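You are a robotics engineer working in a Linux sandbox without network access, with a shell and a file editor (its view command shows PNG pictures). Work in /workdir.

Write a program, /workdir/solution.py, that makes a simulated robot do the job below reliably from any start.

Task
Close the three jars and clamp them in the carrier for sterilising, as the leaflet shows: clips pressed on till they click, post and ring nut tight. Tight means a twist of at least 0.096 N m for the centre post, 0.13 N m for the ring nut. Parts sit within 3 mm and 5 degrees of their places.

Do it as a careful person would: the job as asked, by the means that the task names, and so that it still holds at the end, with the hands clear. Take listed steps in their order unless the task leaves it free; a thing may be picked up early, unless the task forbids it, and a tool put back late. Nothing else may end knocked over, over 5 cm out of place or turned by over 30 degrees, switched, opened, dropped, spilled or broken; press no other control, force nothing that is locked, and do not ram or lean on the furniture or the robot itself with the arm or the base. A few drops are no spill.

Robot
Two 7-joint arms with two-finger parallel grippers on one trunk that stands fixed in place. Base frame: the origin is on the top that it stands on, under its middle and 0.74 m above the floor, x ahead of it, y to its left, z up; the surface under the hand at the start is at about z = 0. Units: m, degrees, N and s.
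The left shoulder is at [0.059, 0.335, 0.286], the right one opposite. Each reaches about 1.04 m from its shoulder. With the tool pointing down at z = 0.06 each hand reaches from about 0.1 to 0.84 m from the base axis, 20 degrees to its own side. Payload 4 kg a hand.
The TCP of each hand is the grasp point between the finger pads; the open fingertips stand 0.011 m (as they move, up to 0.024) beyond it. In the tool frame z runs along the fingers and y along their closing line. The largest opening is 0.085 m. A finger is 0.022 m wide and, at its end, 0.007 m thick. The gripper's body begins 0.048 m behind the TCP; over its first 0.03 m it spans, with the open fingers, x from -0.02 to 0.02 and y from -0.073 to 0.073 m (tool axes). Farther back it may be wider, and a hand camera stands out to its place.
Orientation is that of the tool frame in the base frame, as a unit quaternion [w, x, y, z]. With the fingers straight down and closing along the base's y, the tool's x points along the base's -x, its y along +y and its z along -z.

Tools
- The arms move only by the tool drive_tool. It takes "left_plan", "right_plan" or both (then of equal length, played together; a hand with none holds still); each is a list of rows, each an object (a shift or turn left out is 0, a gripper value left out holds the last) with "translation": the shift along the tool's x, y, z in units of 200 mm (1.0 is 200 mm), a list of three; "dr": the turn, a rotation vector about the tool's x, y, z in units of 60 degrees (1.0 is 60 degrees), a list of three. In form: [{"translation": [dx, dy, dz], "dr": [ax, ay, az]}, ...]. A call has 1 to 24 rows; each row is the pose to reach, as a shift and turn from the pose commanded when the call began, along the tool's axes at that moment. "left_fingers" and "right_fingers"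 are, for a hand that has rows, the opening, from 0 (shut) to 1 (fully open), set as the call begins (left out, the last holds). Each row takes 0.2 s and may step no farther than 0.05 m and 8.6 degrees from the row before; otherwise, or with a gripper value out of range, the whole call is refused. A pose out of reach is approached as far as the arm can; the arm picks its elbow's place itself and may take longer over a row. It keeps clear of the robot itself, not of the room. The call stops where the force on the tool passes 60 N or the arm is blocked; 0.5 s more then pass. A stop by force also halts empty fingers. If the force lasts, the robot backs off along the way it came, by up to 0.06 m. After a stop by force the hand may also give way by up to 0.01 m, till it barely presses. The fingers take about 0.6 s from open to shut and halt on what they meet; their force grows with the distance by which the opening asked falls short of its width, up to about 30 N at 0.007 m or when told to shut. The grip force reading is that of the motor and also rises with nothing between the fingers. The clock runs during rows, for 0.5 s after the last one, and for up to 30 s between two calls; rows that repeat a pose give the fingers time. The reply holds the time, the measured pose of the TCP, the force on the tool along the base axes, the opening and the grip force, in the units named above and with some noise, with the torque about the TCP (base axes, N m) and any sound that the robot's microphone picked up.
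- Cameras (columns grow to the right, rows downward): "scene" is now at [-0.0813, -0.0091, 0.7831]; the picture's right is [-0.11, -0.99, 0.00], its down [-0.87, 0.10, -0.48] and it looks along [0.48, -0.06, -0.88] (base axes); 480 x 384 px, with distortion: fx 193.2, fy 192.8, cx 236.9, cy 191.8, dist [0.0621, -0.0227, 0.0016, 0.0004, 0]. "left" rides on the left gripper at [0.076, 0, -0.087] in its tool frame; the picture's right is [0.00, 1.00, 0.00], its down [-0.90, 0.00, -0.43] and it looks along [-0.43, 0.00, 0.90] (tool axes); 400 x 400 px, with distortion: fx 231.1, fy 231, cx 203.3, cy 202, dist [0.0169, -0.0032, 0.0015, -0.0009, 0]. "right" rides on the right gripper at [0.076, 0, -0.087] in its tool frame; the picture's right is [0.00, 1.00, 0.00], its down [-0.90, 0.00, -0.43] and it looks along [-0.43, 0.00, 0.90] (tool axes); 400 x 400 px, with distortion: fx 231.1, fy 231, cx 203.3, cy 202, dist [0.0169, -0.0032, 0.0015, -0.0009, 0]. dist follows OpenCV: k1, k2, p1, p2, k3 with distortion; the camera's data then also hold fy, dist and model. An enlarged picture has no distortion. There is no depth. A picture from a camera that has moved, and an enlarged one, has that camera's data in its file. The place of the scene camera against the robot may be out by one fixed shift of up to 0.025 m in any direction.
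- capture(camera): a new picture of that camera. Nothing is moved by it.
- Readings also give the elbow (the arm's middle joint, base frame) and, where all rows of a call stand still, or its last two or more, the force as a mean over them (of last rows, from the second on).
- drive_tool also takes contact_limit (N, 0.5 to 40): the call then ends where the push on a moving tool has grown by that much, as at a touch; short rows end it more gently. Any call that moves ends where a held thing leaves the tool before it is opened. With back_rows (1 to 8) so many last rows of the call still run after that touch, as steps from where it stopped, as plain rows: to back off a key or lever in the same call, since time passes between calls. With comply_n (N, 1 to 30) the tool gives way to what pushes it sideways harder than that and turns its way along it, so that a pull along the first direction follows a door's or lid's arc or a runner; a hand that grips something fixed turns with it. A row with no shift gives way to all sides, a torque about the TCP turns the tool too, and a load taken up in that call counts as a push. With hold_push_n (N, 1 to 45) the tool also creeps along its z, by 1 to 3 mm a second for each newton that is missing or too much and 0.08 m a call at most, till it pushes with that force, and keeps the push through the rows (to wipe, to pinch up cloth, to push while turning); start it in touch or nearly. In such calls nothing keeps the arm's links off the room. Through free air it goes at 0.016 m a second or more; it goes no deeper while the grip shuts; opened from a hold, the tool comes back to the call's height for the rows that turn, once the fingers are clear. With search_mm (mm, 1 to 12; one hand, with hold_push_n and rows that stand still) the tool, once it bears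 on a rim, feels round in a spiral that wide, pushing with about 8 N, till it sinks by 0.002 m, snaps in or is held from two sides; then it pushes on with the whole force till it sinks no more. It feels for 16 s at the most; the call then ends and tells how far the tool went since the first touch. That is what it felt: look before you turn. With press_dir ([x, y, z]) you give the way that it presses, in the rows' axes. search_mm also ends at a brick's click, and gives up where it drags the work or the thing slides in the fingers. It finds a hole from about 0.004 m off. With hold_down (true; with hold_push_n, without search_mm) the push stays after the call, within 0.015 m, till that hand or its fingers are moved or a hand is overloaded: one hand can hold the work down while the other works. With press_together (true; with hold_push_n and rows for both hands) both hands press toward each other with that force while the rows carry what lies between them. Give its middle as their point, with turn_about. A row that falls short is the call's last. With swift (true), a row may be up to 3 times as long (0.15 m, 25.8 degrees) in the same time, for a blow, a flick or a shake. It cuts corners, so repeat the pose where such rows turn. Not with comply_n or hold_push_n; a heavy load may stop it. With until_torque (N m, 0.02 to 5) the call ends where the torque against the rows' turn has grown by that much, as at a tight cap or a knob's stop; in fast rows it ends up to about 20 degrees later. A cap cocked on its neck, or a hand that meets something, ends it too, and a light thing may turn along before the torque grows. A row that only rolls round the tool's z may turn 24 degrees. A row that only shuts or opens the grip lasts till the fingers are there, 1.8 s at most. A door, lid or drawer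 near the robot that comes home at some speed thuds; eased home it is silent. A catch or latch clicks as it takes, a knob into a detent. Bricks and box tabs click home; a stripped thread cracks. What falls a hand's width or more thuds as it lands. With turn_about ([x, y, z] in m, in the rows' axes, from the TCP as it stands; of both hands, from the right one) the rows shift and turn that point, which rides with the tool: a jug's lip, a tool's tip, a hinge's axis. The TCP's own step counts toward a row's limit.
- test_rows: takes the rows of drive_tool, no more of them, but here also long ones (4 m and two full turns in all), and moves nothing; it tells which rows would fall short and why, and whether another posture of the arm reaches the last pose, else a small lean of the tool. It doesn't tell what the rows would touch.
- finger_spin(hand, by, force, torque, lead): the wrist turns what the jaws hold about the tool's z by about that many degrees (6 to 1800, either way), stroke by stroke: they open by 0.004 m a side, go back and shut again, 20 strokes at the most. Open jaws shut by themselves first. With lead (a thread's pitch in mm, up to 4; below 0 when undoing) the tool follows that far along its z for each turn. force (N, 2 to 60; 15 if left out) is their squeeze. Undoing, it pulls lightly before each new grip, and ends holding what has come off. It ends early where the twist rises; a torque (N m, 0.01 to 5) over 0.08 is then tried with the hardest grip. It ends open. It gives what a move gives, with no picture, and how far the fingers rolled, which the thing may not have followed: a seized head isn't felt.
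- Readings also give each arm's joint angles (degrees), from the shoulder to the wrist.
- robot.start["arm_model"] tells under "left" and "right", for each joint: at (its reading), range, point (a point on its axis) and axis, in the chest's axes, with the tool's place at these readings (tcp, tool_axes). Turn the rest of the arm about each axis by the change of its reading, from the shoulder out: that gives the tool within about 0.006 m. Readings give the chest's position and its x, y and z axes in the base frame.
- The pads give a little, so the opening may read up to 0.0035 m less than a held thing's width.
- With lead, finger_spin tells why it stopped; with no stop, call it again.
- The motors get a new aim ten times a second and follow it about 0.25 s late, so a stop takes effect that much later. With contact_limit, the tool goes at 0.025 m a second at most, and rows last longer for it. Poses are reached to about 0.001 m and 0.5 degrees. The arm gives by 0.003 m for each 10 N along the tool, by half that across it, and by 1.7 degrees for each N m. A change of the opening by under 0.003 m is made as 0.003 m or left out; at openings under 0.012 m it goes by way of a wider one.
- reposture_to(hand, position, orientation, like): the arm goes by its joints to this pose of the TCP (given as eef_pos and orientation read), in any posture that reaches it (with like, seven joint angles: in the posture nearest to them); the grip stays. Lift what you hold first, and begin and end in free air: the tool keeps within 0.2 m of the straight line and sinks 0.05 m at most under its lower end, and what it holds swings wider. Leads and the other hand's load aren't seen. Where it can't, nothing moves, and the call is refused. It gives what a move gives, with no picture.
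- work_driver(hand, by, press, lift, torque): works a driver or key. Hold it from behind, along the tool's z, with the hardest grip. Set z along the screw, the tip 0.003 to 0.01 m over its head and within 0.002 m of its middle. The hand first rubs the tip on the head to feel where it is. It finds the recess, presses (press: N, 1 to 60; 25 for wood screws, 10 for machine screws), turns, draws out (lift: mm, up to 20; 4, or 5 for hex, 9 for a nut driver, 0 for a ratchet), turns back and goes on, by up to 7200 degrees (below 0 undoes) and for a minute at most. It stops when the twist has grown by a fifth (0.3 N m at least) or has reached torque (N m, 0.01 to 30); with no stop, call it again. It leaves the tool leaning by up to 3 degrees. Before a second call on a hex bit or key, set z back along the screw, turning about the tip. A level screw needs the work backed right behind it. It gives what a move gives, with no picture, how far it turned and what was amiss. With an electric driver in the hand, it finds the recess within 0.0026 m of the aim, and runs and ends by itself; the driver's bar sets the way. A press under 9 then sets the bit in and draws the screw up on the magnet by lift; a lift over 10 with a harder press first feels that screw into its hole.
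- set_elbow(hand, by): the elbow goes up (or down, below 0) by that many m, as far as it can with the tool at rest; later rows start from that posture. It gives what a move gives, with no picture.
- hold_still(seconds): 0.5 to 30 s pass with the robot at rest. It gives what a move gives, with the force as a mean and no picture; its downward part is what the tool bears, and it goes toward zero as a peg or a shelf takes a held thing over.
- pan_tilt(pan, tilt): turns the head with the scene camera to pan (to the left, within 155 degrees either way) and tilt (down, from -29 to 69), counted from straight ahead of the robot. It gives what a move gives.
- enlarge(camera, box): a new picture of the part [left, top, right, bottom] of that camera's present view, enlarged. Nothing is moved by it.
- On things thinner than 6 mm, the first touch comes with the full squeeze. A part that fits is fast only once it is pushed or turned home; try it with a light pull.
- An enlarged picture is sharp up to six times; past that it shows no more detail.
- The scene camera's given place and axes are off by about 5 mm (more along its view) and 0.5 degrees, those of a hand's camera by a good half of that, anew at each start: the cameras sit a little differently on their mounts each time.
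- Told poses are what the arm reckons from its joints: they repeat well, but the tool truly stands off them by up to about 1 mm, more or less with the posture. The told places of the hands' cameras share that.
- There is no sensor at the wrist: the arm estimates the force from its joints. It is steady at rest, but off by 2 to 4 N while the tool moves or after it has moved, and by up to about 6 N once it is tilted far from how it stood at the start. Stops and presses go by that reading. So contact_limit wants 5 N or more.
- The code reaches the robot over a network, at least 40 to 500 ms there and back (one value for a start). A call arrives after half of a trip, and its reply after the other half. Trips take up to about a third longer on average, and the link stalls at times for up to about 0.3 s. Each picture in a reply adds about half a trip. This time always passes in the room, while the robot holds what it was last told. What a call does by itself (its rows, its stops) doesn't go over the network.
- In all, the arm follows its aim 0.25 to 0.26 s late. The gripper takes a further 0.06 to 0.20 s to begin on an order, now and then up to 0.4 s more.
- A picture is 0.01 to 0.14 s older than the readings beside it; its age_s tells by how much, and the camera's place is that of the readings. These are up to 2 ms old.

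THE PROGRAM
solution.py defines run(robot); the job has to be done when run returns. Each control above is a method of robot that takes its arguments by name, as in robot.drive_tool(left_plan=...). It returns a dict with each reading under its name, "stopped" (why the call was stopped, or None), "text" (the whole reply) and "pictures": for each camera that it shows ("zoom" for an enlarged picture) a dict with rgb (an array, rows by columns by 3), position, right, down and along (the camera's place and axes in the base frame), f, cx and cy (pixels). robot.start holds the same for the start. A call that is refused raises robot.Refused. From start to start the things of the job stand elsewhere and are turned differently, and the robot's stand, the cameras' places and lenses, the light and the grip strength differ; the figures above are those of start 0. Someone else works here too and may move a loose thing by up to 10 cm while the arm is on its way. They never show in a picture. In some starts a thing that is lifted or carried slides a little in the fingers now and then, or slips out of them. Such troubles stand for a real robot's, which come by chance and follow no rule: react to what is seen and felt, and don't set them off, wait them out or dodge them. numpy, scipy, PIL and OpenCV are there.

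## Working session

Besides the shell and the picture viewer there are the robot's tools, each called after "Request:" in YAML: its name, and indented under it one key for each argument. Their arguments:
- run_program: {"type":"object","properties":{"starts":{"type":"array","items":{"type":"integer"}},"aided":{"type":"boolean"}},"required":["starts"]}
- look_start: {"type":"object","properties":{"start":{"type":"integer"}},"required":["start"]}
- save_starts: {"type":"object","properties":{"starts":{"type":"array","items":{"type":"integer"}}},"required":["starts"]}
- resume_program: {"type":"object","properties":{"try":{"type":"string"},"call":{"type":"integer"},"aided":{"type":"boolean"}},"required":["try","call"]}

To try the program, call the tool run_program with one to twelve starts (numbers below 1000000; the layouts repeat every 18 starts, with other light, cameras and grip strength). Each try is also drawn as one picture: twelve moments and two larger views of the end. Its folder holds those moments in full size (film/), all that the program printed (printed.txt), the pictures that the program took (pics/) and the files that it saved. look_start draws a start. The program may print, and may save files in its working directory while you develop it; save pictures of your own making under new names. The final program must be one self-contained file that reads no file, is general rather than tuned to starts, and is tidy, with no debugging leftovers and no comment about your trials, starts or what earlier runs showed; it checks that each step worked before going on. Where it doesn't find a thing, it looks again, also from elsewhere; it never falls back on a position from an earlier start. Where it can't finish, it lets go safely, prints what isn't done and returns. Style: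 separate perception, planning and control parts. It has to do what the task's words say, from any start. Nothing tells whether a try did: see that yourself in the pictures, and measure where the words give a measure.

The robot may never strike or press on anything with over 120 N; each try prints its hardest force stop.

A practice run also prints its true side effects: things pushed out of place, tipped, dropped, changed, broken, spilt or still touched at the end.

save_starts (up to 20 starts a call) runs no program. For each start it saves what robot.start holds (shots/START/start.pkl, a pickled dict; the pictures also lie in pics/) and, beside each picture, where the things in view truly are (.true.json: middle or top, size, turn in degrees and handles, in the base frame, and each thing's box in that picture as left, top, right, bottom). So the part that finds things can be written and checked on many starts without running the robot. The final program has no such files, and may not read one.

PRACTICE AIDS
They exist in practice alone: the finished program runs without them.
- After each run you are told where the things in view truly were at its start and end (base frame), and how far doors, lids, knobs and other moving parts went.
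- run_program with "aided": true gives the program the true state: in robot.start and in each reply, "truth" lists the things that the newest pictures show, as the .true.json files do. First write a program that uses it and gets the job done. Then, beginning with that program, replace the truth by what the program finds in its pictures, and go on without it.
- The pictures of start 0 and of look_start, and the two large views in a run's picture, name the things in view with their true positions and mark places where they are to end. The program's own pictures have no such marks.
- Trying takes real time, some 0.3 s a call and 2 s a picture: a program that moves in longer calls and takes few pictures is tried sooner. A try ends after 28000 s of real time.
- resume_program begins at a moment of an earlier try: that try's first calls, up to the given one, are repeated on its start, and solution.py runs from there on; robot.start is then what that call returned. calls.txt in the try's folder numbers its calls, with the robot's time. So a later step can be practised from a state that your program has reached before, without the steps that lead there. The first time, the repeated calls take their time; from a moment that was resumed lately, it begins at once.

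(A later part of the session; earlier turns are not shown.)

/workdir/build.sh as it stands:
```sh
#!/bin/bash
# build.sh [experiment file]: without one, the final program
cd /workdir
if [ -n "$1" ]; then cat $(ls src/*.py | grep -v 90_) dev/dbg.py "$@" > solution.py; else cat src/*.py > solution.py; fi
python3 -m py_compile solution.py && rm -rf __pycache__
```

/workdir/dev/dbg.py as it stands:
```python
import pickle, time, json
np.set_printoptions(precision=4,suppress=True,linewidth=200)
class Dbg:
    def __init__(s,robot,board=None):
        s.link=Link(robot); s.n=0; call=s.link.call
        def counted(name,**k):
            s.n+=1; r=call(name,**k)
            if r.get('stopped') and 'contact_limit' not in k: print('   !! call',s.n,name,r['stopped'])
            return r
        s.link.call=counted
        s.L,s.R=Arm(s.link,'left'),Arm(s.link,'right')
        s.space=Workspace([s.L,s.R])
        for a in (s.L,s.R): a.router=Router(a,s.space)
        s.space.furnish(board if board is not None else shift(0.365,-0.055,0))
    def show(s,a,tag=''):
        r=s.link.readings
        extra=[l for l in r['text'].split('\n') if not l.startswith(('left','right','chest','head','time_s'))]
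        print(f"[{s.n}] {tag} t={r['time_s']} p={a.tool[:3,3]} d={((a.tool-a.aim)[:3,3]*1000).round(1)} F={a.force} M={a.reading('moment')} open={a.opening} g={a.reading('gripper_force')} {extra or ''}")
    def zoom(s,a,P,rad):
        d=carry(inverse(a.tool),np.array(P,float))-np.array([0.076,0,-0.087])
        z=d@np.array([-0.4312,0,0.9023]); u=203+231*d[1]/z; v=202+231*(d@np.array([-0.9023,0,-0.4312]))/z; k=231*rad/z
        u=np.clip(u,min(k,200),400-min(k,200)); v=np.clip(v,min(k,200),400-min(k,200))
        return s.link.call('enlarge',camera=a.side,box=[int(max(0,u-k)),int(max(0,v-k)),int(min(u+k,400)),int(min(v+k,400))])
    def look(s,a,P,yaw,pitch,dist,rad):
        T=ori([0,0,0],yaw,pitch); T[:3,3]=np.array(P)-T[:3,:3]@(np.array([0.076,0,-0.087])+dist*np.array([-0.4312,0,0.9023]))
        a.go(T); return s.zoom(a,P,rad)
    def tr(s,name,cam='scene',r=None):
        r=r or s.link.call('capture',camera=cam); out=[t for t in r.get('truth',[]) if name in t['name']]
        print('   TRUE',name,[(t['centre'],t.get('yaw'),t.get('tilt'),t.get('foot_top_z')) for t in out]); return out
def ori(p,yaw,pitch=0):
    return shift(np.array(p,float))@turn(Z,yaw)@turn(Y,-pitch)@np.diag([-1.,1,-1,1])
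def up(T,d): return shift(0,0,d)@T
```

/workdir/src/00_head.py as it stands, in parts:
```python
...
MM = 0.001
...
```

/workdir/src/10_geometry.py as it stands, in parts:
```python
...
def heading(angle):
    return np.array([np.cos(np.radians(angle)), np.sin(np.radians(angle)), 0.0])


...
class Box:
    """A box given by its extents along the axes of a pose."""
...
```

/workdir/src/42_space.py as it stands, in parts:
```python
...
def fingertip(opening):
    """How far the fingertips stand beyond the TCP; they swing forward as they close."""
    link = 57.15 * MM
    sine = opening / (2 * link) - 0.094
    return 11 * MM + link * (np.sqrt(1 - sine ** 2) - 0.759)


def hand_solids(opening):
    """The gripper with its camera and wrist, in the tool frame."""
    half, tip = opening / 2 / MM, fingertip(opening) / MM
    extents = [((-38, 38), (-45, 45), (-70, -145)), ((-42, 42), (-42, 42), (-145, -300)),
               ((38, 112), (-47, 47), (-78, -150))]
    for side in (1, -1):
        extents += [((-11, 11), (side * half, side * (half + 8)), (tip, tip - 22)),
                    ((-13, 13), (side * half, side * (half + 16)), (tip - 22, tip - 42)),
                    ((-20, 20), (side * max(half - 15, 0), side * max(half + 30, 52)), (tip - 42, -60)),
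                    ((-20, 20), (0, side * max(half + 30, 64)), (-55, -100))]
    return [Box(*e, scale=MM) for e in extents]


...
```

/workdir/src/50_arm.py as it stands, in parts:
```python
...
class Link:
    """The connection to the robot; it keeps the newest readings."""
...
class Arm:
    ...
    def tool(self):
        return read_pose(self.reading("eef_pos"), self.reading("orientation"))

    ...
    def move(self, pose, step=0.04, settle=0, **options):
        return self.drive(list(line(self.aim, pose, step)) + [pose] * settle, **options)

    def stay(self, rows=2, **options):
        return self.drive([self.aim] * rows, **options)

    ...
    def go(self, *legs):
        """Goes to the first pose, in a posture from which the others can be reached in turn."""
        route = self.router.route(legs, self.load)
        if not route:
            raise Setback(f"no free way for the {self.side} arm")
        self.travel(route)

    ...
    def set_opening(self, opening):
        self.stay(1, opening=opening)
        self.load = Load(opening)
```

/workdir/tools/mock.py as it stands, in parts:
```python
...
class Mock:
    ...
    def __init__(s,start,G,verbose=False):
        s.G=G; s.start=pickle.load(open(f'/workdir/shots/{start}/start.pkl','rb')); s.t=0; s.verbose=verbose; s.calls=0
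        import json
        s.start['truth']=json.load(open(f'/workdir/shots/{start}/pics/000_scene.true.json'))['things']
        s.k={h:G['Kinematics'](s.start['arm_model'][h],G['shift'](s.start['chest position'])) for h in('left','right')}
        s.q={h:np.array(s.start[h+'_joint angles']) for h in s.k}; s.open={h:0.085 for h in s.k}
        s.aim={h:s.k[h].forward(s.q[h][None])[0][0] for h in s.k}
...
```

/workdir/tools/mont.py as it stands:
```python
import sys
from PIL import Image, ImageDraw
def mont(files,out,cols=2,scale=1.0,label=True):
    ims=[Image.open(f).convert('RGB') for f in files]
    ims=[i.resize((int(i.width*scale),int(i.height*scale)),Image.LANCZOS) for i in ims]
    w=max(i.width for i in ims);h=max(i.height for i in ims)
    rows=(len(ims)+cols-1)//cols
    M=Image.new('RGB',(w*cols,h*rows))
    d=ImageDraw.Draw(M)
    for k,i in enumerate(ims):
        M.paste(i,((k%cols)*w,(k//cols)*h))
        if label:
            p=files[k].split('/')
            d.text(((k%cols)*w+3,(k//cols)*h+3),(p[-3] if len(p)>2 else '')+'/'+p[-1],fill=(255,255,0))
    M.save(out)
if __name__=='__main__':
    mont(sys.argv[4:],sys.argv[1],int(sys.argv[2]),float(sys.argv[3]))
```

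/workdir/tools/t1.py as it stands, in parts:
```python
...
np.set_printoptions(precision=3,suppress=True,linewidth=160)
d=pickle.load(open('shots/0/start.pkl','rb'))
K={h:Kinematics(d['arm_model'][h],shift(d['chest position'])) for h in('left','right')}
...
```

View /workdir/v/a.png

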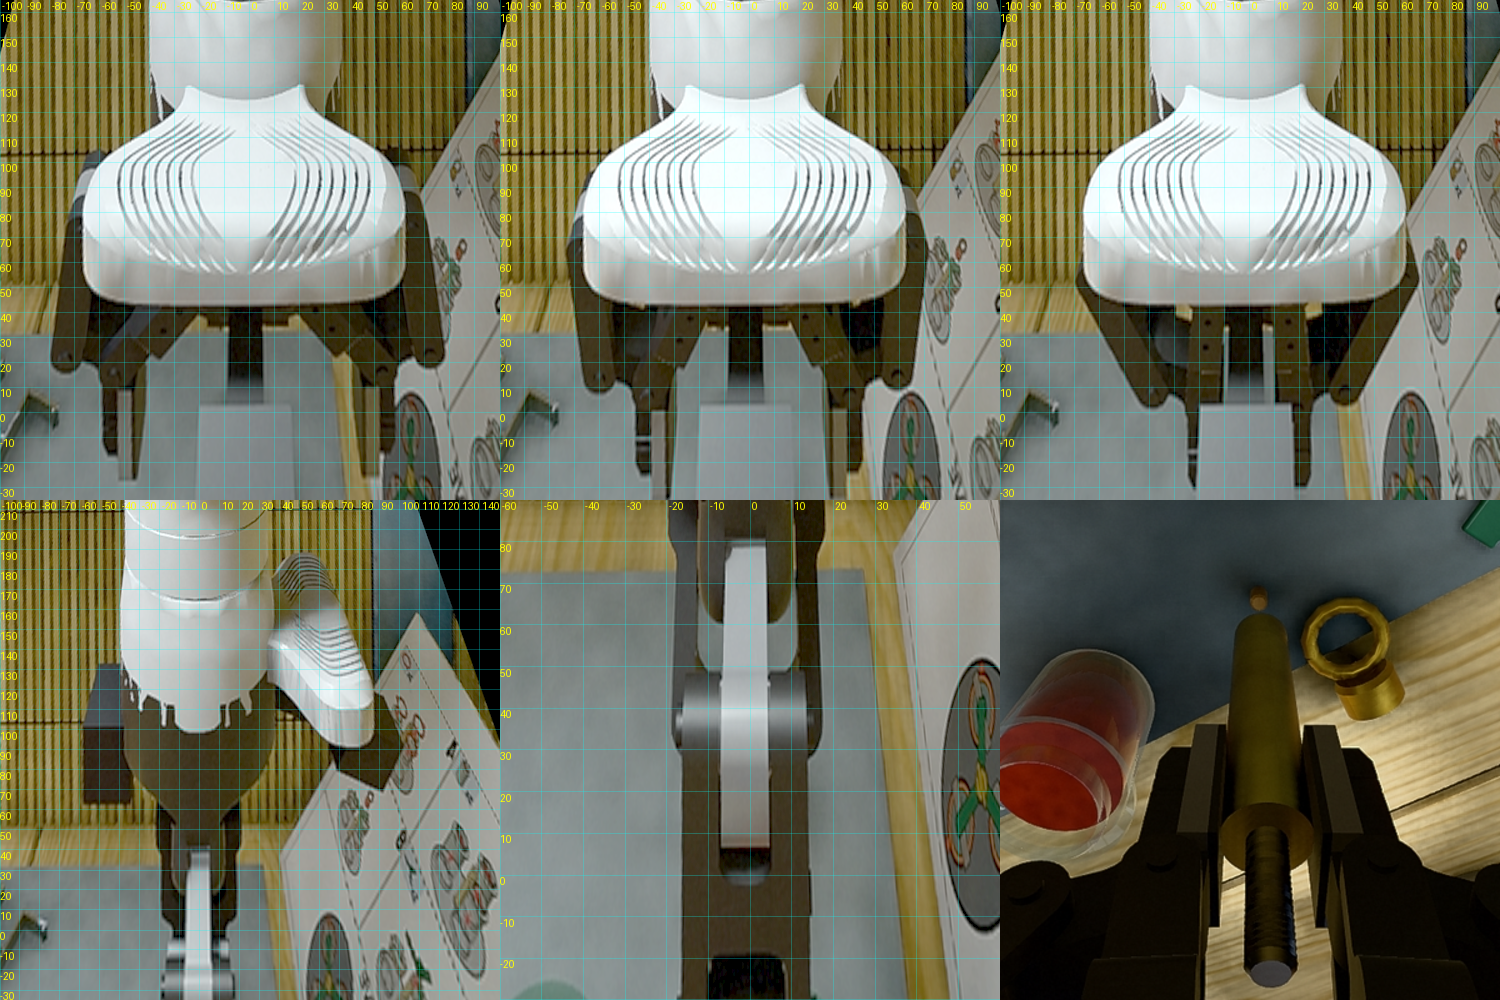

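```bash
cd /workdir; python3 - <<'E'
s=open('src/42_space.py').read()
a=s.index('    extents = [((-38, 38)'); b=s.index('    return [Box(*e, scale=MM)')
s=s[:a]+'''    extents = [((-25, 25), (-40, 40), (-48, -75)), ((-39, 39), (-42, 42), (-72, -300)),
               ((-60, 0), (-20, 20), (-80, -140)), ((50, 102), (-26, 26), (-76, -135)), ((0, 88), (-47, 47), (-130, -200))]
    for side in (1, -1):
        extents += [((-11, 11), (side * half, side * (half + 7.5)), (tip, tip - 38)),
                    ((-8, 8), (side * half, side * (half + 14)), (tip - 4, tip - 34)),
                    ((-15, 15), (side * half, side * (half + 34)), (tip - 31, tip - 48)),
                    ((-20, 20), (side * max(half - 14, 0), side * max(half + 34, 60)), (tip - 44, -60)),
                    ((-20, 20), (0, side * max(half + 34, 69)), (-48, -105))]
'''+s[b:]
open('src/42_space.py','w').write(s)
s=open('dev/dbg.py').read()
s=s.replace("s.link=Link(robot); s.n=0;","""s.link=Link(robot); s.n=0
        if 'arm_model' not in robot.start:
            robot.start['arm_model']=ARM0
       """).replace("import pickle, time, json","import pickle, time, json\nARM0=%r"%__import__('pickle').load(open('shots/0/start.pkl','rb'))['arm_model'])
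open('dev/dbg.py','w').write(s)
E
cat > dev/e5.py <<'E'
def run(robot):
    print(list(robot.start.keys()))
    b=Dbg(robot); L,R=b.L,b.R
    C=np.array([0.4029,-0.0529,0]); J=[C+0.057*heading(a) for a in(60,180,300)]
    L.move(up(L.aim,0.12))
    for k,(p,yaw) in enumerate([((0.371,0.096),150),((0.247,0.106),180),((0.47,0.152),150)]):
        G=ori([*p,0.087],yaw)
        L.go(up(G,0.08),G); L.move(G,opening=0.085,settle=1); L.stay(1,opening=0); b.show(L,'grip')
        L.move(up(G,0.16),settle=2); b.show(L,'lift')
        if k==0: b.zoom(L,[*p,0.21],0.06); b.tr('jar')
        P=ori(J[k]+Z*0.11,[240,180,120][k])
        L.go(up(P,0.13),P); L.move(P,settle=2); b.show(L,'hover')
        L.move(up(P,-0.025),step=0.003,contact_limit=6); b.show(L,'touch')
        L.set_opening(0.085); L.move(up(P,0.1)); b.tr('jar','left')
    b.look(L,J[0]+Z*0.09,-90,40,0.2,0.04)
    b.look(L,J[0]+Z*0.09,150,-25,0.2,0.04)
    G=ori([0.365,0.235,0.0185+fingertip(0.061)],180)
    L.go(up(G,0.08),G); L.move(G,opening=0.075,settle=2)
    for w in (0.064,0.060,0.056):
        L.stay(1,opening=w); b.show(L,'seal grip')
    b.zoom(L,[0.365,0.235,0.02],0.05)
    L.move(up(G,0.1),settle=2); b.show(L,'lift'); b.tr('seal','left')
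E
./build.sh dev/e5.py; python3 tools/mock.py 0 2>&1 | cut -c1-120 | grep -v TRUE| tail -4
```

```text
    ~~~~^^^^^^^^^^^^^^
  File "solution.py", line 596, in go
    raise Setback(f"no free way for the {self.side} arm")
Setback: no free way for the left arm
```

Request:
resume_program:
  try: "009_start0"
  call: 36
  aided: true

```text
start 0: the program ran to its end; ended at 259 s after 45 calls; force stops 0; side effects: none; picture: runs/010_start0/film.png
truly, at the start (base frame, m): little coulis jar middle [0.247, 0.106, 0.05], turned 169.0 degrees; rubber seal middle [0.269, 0.235, 0.019], turned -90.0 degrees; glass lid middle [0.235, -0.237, 0.018], turned -93.0 degrees; little coulis jar middle [0.371, 0.096, 0.05], turned -8.0 degrees; rubber seal middle [0.365, 0.235, 0.019], turned -90.0 degrees; glass lid middle [0.365, -0.24, 0.018], turned -90.0 degrees; little coulis jar middle [0.47, 0.152, 0.05], turned -179.0 degrees; rubber seal middle [0.461, 0.235, 0.019], turned -90.0 degrees; glass lid middle [0.461, -0.24, 0.018], turned -90.0 degrees; three-armed holder middle [0.278, -0.13, 0.018], turned 90.0 degrees; spring clip middle [0.274, -0.329, 0.017], turned -70.0 degrees; spring clip middle [0.228, -0.355, 0.017], turned 121.0 degrees; spring clip middle [0.453, -0.319, 0.017], turned 83.0 degrees; centre post middle [0.255, 0.015, 0.072], turned -90.0 degrees; ring nut middle [0.212, -0.008, 0.014], turned 88.0 degrees; jar carrier leaflet middle [0.629, -0.204, 0.133], turned -90.0 degrees
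truly, at the end (base frame, m): little coulis jar middle [0.347, -0.053, 0.059], turned 169.0 degrees; rubber seal middle [0.269, 0.235, 0.019], turned -90.0 degrees; glass lid middle [0.235, -0.237, 0.018], turned -93.0 degrees; little coulis jar middle [0.431, -0.004, 0.059], turned 83.0 degrees; rubber seal middle [0.365, 0.235, 0.019], turned -90.0 degrees; glass lid middle [0.365, -0.24, 0.018], turned -90.0 degrees; little coulis jar middle [0.431, -0.102, 0.059], turned 151.0 degrees; rubber seal middle [0.461, 0.235, 0.019], turned -90.0 degrees; glass lid middle [0.461, -0.24, 0.018], turned -90.0 degrees; three-armed holder middle [0.278, -0.13, 0.018], turned 90.0 degrees; spring clip middle [0.274, -0.329, 0.017], turned -70.0 degrees; spring clip middle [0.228, -0.355, 0.017], turned 121.0 degrees; spring clip middle [0.453, -0.319, 0.017], turned 83.0 degrees; centre post middle [0.403, -0.053, 0.087], turned -84.0 degrees; ring nut middle [0.212, -0.008, 0.014], turned 88.0 degrees; little blue t-shirt middle [0.486, 0.433, 0.035], its own corners (two of the hem, then the upper outer ends) [[0.411, 0.434, 0.002], [0.477, 0.44, 0.001], [0.539, 0.341, 0.001], [0.428, 0.515, 0.001]], the middle of its top edge [0.576, 0.41, 0.002], 21% lying open
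line, as far along as the tool got"]
   TRUE jar [([0.247, 0.106, 0.05], 169.0, 0, [0.01, 0.09]), ([0.431, -0.004, 0.059], 83.0, 0, [0.019, 0.099]), ([0.47, 0.152, 0.05], -179.0, 0, [0.01, 0.09])]
[16] grip t=206.8 p=[0.2468 0.1065 0.0877] d=[-0.2  0.5  0.7] F=[ 0.2 -0.4 -1.2] M=[0.05 0.09 0.05] open=0.0609 g=29.6 
[17] lift t=208.9 p=[0.247  0.1065 0.2472] d=[0.  0.5 0.2] F=[-1.3 -0.5 -3.5] M=[0.14 0.05 0.05] open=0.0609 g=29.5 
[19] hover t=212.9 p=[ 0.3457 -0.0521  0.1092] d=[-0.2  0.8 -0.8] F=[-1.1 -0.7 -3.8] M=[ 0.07 -0.12  0.08] open=0.0609 g=30.2 
[20] touch t=215.2 p=[ 0.3463 -0.0525  0.0971] d=[0. 0. 0.] F=[-0.6 -1.  -5.1] M=[0.17 0.06 0.11] open=0.0609 g=30.0 ["stopped in row 7 (left hand): the force on the tool changed by as much as was asked; the commanded pose now lies on the row's line, as far along as the tool got"]
   TRUE jar [([0.347, -0.053, 0.059], 169.0, 0, [0.019, 0.099]), ([0.431, -0.004, 0.059], 83.0, 0, [0.019, 0.099]), ([0.47, 0.152, 0.05], -179.0, 0, [0.01, 0.09])]
[26] grip t=224.4 p=[0.4694 0.1525 0.0859] d=[-0.6  0.5 -1.1] F=[-0.2  0.8 -1.5] M=[0.   0.05 0.06] open=0.0612 g=29.4 
[27] lift t=226.5 p=[0.4695 0.1527 0.2461] d=[-0.5  0.7 -0.9] F=[-0.5  1.5 -5.3] M=[-0.22 -0.05  0.02] open=0.0612 g=29.5 
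[29] hover t=230.9 p=[ 0.431  -0.1022  0.1099] d=[-0.4  0.1 -0.1] F=[-0.5  0.2 -3.9] M=[ 0.01  0.03 -0.11] open=0.0612 g=29.5 
[30] touch t=233.4 p=[ 0.4308 -0.1015  0.0951] d=[0. 0. 0.] F=[-0.2  0.8 -3.8] M=[-0.07  0.07  0.03] open=0.0612 g=29.2 ["stopped in row 8 (left hand): the force on the tool changed by as much as was asked; the commanded pose now lies on the row's line, as far along as the tool got"]
   TRUE jar [([0.347, -0.053, 0.059], 169.0, 0, [0.019, 0.099]), ([0.431, -0.004, 0.059], 83.0, 0, [0.019, 0.099]), ([0.431, -0.102, 0.059], 151.0, 0, [0.019, 0.099])]
[40] seal grip t=253.0 p=[0.3647 0.2345 0.0368] d=[-0.3 -0.5 -0.7] F=[-0.4  2.1 -2.5] M=[-0.21  0.    0.11] open=0.0644 g=0.0 
[41] seal grip t=254.3 p=[0.3647 0.2345 0.0368] d=[-0.3 -0.5 -0.7] F=[-0.5  2.  -2.6] M=[-0.19  0.01  0.1 ] open=0.0604 g=0.7 
[42] seal grip t=255.5 p=[0.3647 0.2345 0.0368] d=[-0.3 -0.5 -0.7] F=[-0.4  1.9 -1.7] M=[-0.17  0.07  0.11] open=0.0547 g=0.7 
[44] lift t=257.9 p=[0.365  0.2342 0.1371] d=[ 0.  -0.8 -0.4] F=[-0.4 -0.1 -3.1] M=[-0.01  0.15  0.01] open=0.0544 g=0.1 
   TRUE seal [([0.269, 0.235, 0.019], -90.0, 0, [0.018, 0.021]), ([0.365, 0.235, 0.019], -90.0, 0, [0.018, 0.021]), ([0.461, 0.235, 0.019], -90.0, 0, [0.018, 0.021])]
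```

```bash
cd /workdir; F=(runs/010_start0/pics/*zoom.png); echo ${F[@]}; python3 tools/mont.py v/a.png 2 1.5 ${F[@]: -4}
```

```text
runs/010_start0/pics/055_zoom.png runs/010_start0/pics/088_zoom.png runs/010_start0/pics/090_zoom.png runs/010_start0/pics/097_zoom.png
```

View /workdir/v/a.png

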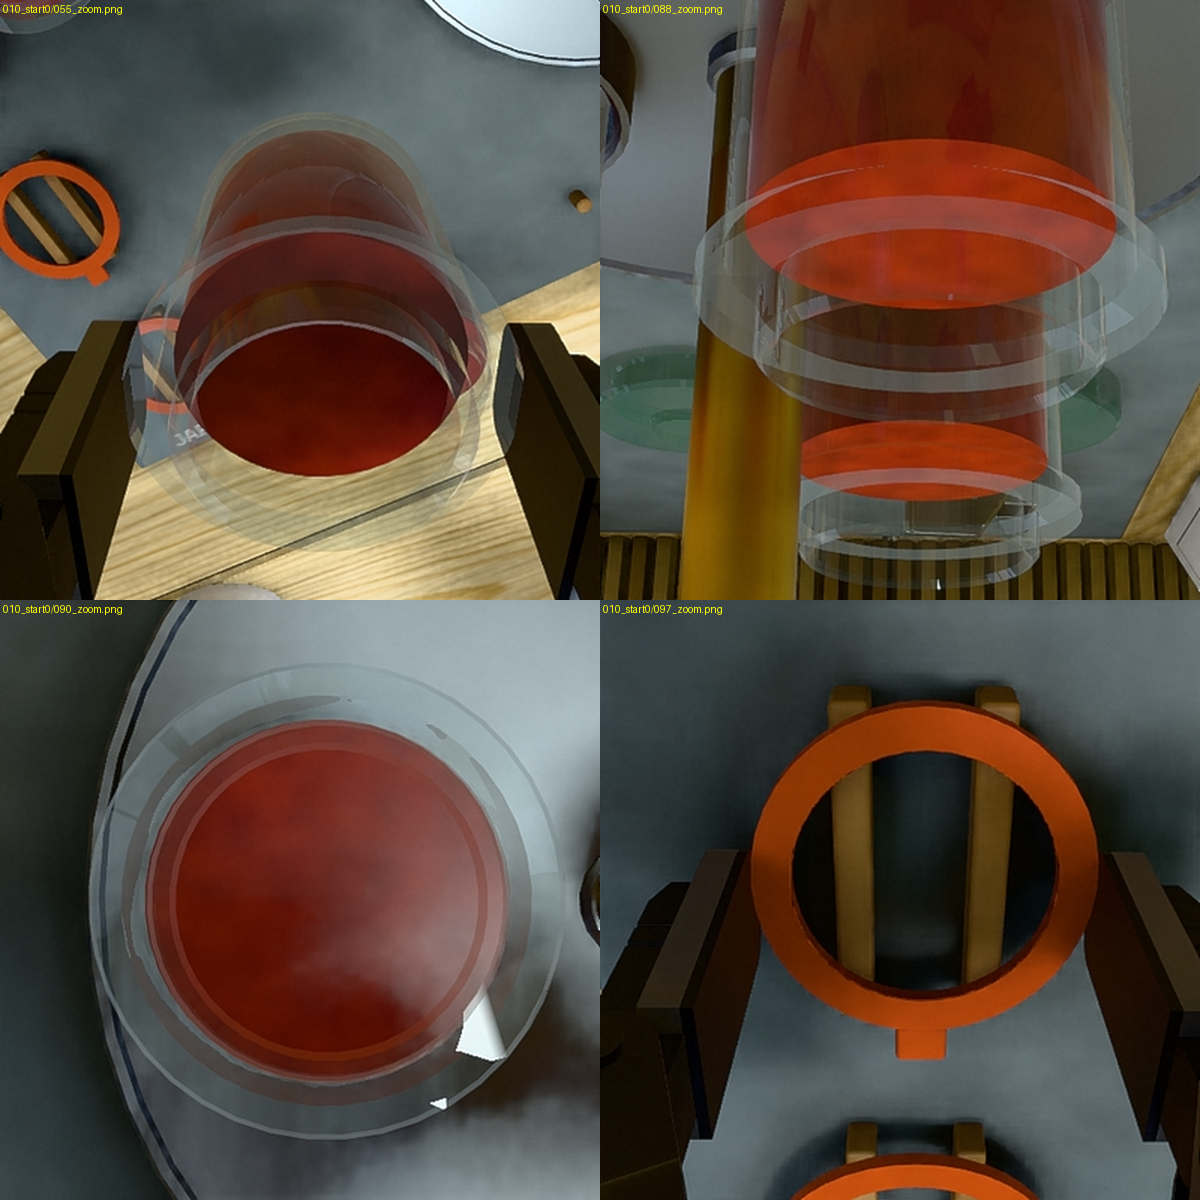

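```bash
cd /workdir; tail -12 runs/010_start0/calls.txt | tr '\n' ';'; head -1 runs/010_start0/printed.txt; cat > dev/e6.py <<'E'
def run(robot):
    b=Dbg(robot); L,R=b.L,b.R
    C=np.array([0.4029,-0.0529,0]); J=[C+0.057*heading(a) for a in(60,180,300)]
    G=ori([0.365,0.235,0.014+fingertip(0.061)],180)
    L.move(up(G,0.05),opening=0.075); L.move(G,settle=2)
    for w in (0.058,0.054,0.05,0.045):
        L.stay(1,opening=w); b.show(L,'seal grip')
        L.move(up(G,0.02),settle=1); b.tr('seal',r=b.zoom(L,[0.365,0.235,0.035],0.05)); L.move(G,settle=1)
    L.stay(1,opening=0.075); L.move(up(G,0.06))
    print('tab')
    G=ori([0.269-0.0315-0.011,0.235,0.0165+fingertip(0.012)],180)
    L.move(up(G,0.04),opening=0.025); L.move(G,settle=2); b.show(L,'at tab')
    L.stay(1,opening=0); b.show(L,'tab grip')
    L.move(up(G,0.02),settle=1); b.show(L,'tab lift'); b.tr('seal',r=b.zoom(L,[0.26,0.235,0.035],0.05)); L.move(G,settle=1)
    L.stay(1,opening=0.025); L.move(up(G,0.06))
    print('wall')
    G=ori([0.461,0.235+0.027,0.0183+fingertip(0.007)],180)
    L.move(up(G,0.04),opening=0.018); L.move(G,settle=2); b.show(L,'at wall')
    L.stay(1,opening=0); b.show(L,'wall grip')
    L.move(up(G,0.02),settle=1); b.show(L,'wall lift'); b.tr('seal',r=b.zoom(L,[0.461,0.245,0.035],0.05)); L.move(G,settle=1)
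    L.stay(1,opening=0.018); L.move(up(G,0.06))
    for w in (0.0,0.03,0.06,0.085):
        G=ori([0.36,0.12,0.06],180); L.move(G,opening=w,settle=3)
        L.move(up(G,-0.05),step=0.002,contact_limit=5); L.stay(3); b.show(L,'tip %.4f model %.4f'%(L.tool[2,3]-0.01,fingertip(w)))
E
./build.sh dev/e6.py
```

```text
70 242.1 s drive_tool;71 242.4 s enlarge;72 247.2 s drive_tool;73 247.7 s enlarge;74 250.1 s drive_tool;75 251.7 s drive_tool;76 253.0 s drive_tool;77 254.3 s drive_tool;78 255.5 s drive_tool;79 255.9 s enlarge;80 257.9 s drive_tool;81 258.2 s capture;['stopped', 'text', 'time_s', 'left_eef_pos', 'left_orientation', 'left_wrist_force', 'left_mean force', 'left_moment', 'left_opening', 'left_gripper_force', 'left_joint angles', 'left_elbow', 'right_eef_pos', 'right_orientation', 'right_wrist_force', 'right_mean force', 'right_moment', 'right_opening', 'right_gripper_force', 'right_joint angles', 'right_elbow', 'chest position', 'chest axes', 'head pan, tilt', 'fingers rolled', 'strokes', 'truth', 'pictures', 'arm_model']
```

Request:
resume_program:
  try: "010_start0"
  call: 80
  aided: true

```text
start 0: the program ran to its end; ended at 340 s after 48 calls; force stops 0; side effects: jar carrier board is still touched; picture: runs/011_start0/film.png
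truly, at the start (base frame, m): little coulis jar middle [0.247, 0.106, 0.05], turned 169.0 degrees; rubber seal middle [0.269, 0.235, 0.019], turned -90.0 degrees; glass lid middle [0.235, -0.237, 0.018], turned -93.0 degrees; little coulis jar middle [0.371, 0.096, 0.05], turned -8.0 degrees; rubber seal middle [0.365, 0.235, 0.019], turned -90.0 degrees; glass lid middle [0.365, -0.24, 0.018], turned -90.0 degrees; little coulis jar middle [0.47, 0.152, 0.05], turned -179.0 degrees; rubber seal middle [0.461, 0.235, 0.019], turned -90.0 degrees; glass lid middle [0.461, -0.24, 0.018], turned -90.0 degrees; three-armed holder middle [0.278, -0.13, 0.018], turned 90.0 degrees; spring clip middle [0.274, -0.329, 0.017], turned -70.0 degrees; spring clip middle [0.228, -0.355, 0.017], turned 121.0 degrees; spring clip middle [0.453, -0.319, 0.017], turned 83.0 degrees; centre post middle [0.255, 0.015, 0.072], turned -90.0 degrees; ring nut middle [0.212, -0.008, 0.014], turned 88.0 degrees; jar carrier leaflet middle [0.629, -0.204, 0.133], turned -90.0 degrees
truly, at the end (base frame, m): little coulis jar middle [0.248, 0.115, 0.05], turned 169.0 degrees; rubber seal middle [0.269, 0.235, 0.019], turned -90.0 degrees; glass lid middle [0.235, -0.237, 0.018], turned -93.0 degrees; little coulis jar middle [0.431, -0.004, 0.059], turned 83.0 degrees; rubber seal middle [0.365, 0.235, 0.019], turned -90.0 degrees; glass lid middle [0.365, -0.24, 0.018], turned -90.0 degrees; little coulis jar middle [0.431, -0.103, 0.059], turned 151.0 degrees; rubber seal middle [0.461, 0.242, 0.019], turned -92.0 degrees; glass lid middle [0.461, -0.24, 0.018], turned -90.0 degrees; three-armed holder middle [0.278, -0.13, 0.018], turned 90.0 degrees; spring clip middle [0.274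, -0.329, 0.017], turned -70.0 degrees; spring clip middle [0.228, -0.355, 0.017], turned 121.0 degrees; spring clip middle [0.453, -0.319, 0.017], turned 83.0 degrees; centre post middle [0.403, -0.053, 0.087], turned -84.0 degrees; ring nut middle [0.212, -0.008, 0.014], turned 88.0 degrees; jar carrier work board middle [0.365, -0.055, 0.012], turned -90.0 degrees
 0.235, 0.019], -90.0, 0, [0.018, 0.021])]
[11] seal grip t=274.5 p=[0.3652 0.2348 0.041 ] d=[0.2 0.2 0.9] F=[-5.5 -0.6 19.2] M=[ 0.   -0.01  0.11] open=0.0517 g=10.3 
   !! call 12 drive_tool stopped in row 2 (left hand): the held thing left the tool; the commanded pose is now the measured one
   TRUE seal [([0.269, 0.235, 0.019], -90.0, 0, [0.018, 0.021]), ([0.365, 0.235, 0.019], -90.0, 0, [0.018, 0.021]), ([0.461, 0.235, 0.019], -90.0, 0, [0.018, 0.021])]
[15] seal grip t=279.3 p=[0.3656 0.2347 0.042 ] d=[0.1 0.3 1.1] F=[-2.6 -0.9 20.1] M=[0.17 0.2  0.06] open=0.0464 g=5.5 
   !! call 16 drive_tool stopped in row 2 (left hand): the held thing left the tool; the commanded pose is now the measured one
   TRUE seal [([0.269, 0.235, 0.019], -90.0, 0, [0.018, 0.021]), ([0.365, 0.235, 0.019], -90.0, 0, [0.018, 0.021]), ([0.461, 0.235, 0.019], -90.0, 0, [0.018, 0.021])]
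tab
[22] at tab t=289.1 p=[0.2552 0.235  0.0805] d=[0. 0. 0.] F=[-0.1  0.8 -3.9] M=[-0.15  0.01  0.06] open=0.0252 g=0.0 
[23] tab grip t=290.5 p=[0.2552 0.235  0.0804] d=[ 0.   0.  -0.1] F=[-0.1  0.9 -3.8] M=[-0.16  0.    0.06] open=0.0 g=21.6 
[24] tab lift t=291.8 p=[0.2549 0.2338 0.0797] d=[0. 0. 0.] F=[-0.4  1.2 -3.8] M=[-0.01 -0.01  0.07] open=0.0 g=22.6 
   TRUE seal [([0.269, 0.235, 0.019], -90.0, 0, [0.018, 0.021]), ([0.365, 0.235, 0.019], -90.0, 0, [0.018, 0.021]), ([0.461, 0.235, 0.019], -90.0, 0, [0.018, 0.021])]
wall
[30] at wall t=301.3 p=[0.4602 0.2614 0.0425] d=[-0.8 -0.6 -0.5] F=[ 0.4  0.7 -2.1] M=[-0.15  0.34  0.08] open=0.018 g=0.0 
[31] wall grip t=302.7 p=[0.4604 0.2613 0.0425] d=[-0.6 -0.7 -0.5] F=[ 0.5  0.3 -2.5] M=[-0.15  0.34  0.08] open=0.0 g=23.9 
[32] wall lift t=304.1 p=[0.4601 0.2613 0.0619] d=[-0.9 -0.7 -1.1] F=[ 0.2  0.3 -1.5] M=[-0.08  0.04 -0.06] open=0.0 g=24.0 
   TRUE seal [([0.269, 0.235, 0.019], -90.0, 0, [0.018, 0.021]), ([0.365, 0.235, 0.019], -90.0, 0, [0.018, 0.021]), ([0.46, 0.242, 0.019], -92.0, 0, [0.018, 0.021])]
[39] tip 0.0243 model 0.0245 t=316.3 p=[0.36   0.1194 0.0343] d=[ 0.2 -0.1  0. ] F=[ 2.   0.  -2.3] M=[-0.02  0.56  0.1 ] open=0.0 g=24.1 
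[42] tip 0.0237 model 0.0240 t=323.4 p=[0.36   0.1203 0.0337] d=[0.2 0.  0. ] F=[ 0.3 -0.5 -1.7] M=[-0.12  0.16  0.13] open=0.0299 g=0.0 
[45] tip 0.0191 model 0.0192 t=331.0 p=[0.3595 0.1194 0.0291] d=[0. 0. 0.] F=[-0.2 -0.6 -2.9] M=[-0.05  0.12  0.07] open=0.06 g=0.0 
[48] tip 0.0110 model 0.0111 t=339.4 p=[0.3602 0.1198 0.021 ] d=[0.1 0.1 0. ] F=[-0.5 -0.9 -0.6] M=[0.08 0.1  0.04] open=0.0848 g=1.3
```

```bash
cd /workdir && ls -R . | head -100 && wc -l src/* dev/* tools/*
```

```text
.:
build.sh
dev
pics
runs
shots
solution.py
src
start0
tools
v

./dev:
dbg.py
e1.py
e2.py
e3.py
e4.py
e5.py
e6.py
lib0.py

./pics:

./runs:
002_start1
003_start0
004_start0
005_start0
006_start0
006_start1
006_start13
006_start5
007_start0
008_start0
009_start0
010_start0
011_start0

./runs/002_start1:
pics

./runs/002_start1/pics:
000_left.json
000_left.png
000_right.json
000_right.png
000_scene.json
000_scene.png

./runs/003_start0:
calls.txt
film
film.png
pics
printed.txt
solution.py

./runs/003_start0/film:
00_0s.png
01_0s.png
02_0s.png
03_5s.png
04_5s.png
05_5s.png
06_5s.png
07_5s.png
08_5s.png
09_10s.png
10_10s.png
11_10s.png

./runs/003_start0/pics:
000_left.json
000_left.png
000_right.json
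000_right.png
000_scene.json
000_scene.png
003_scene.json
003_scene.png
004_zoom.json
004_zoom.png
005_zoom.json
005_zoom.png
006_zoom.json
006_zoom.png
007_zoom.json
007_zoom.png
008_zoom.json
008_zoom.png
009_zoom.json
009_zoom.png
010_zoom.json
010_zoom.png
011_zoom.json
011_zoom.png

./runs/004_start0:
calls.txt
   21 src/00_head.py
  128 src/10_geometry.py
    2 src/20_parts.py
   95 src/40_kin.py
  240 src/42_space.py
  126 src/50_arm.py
   36 dev/dbg.py
   27 dev/e1.py
   15 dev/e2.py
   28 dev/e3.py
   21 dev/e4.py
   22 dev/e5.py
   24 dev/e6.py
   72 dev/lib0.py
   36 tools/cam.py
   31 tools/fitik.py
   41 tools/mock.py
   17 tools/mont.py
   13 tools/t1.py
  995 total
```

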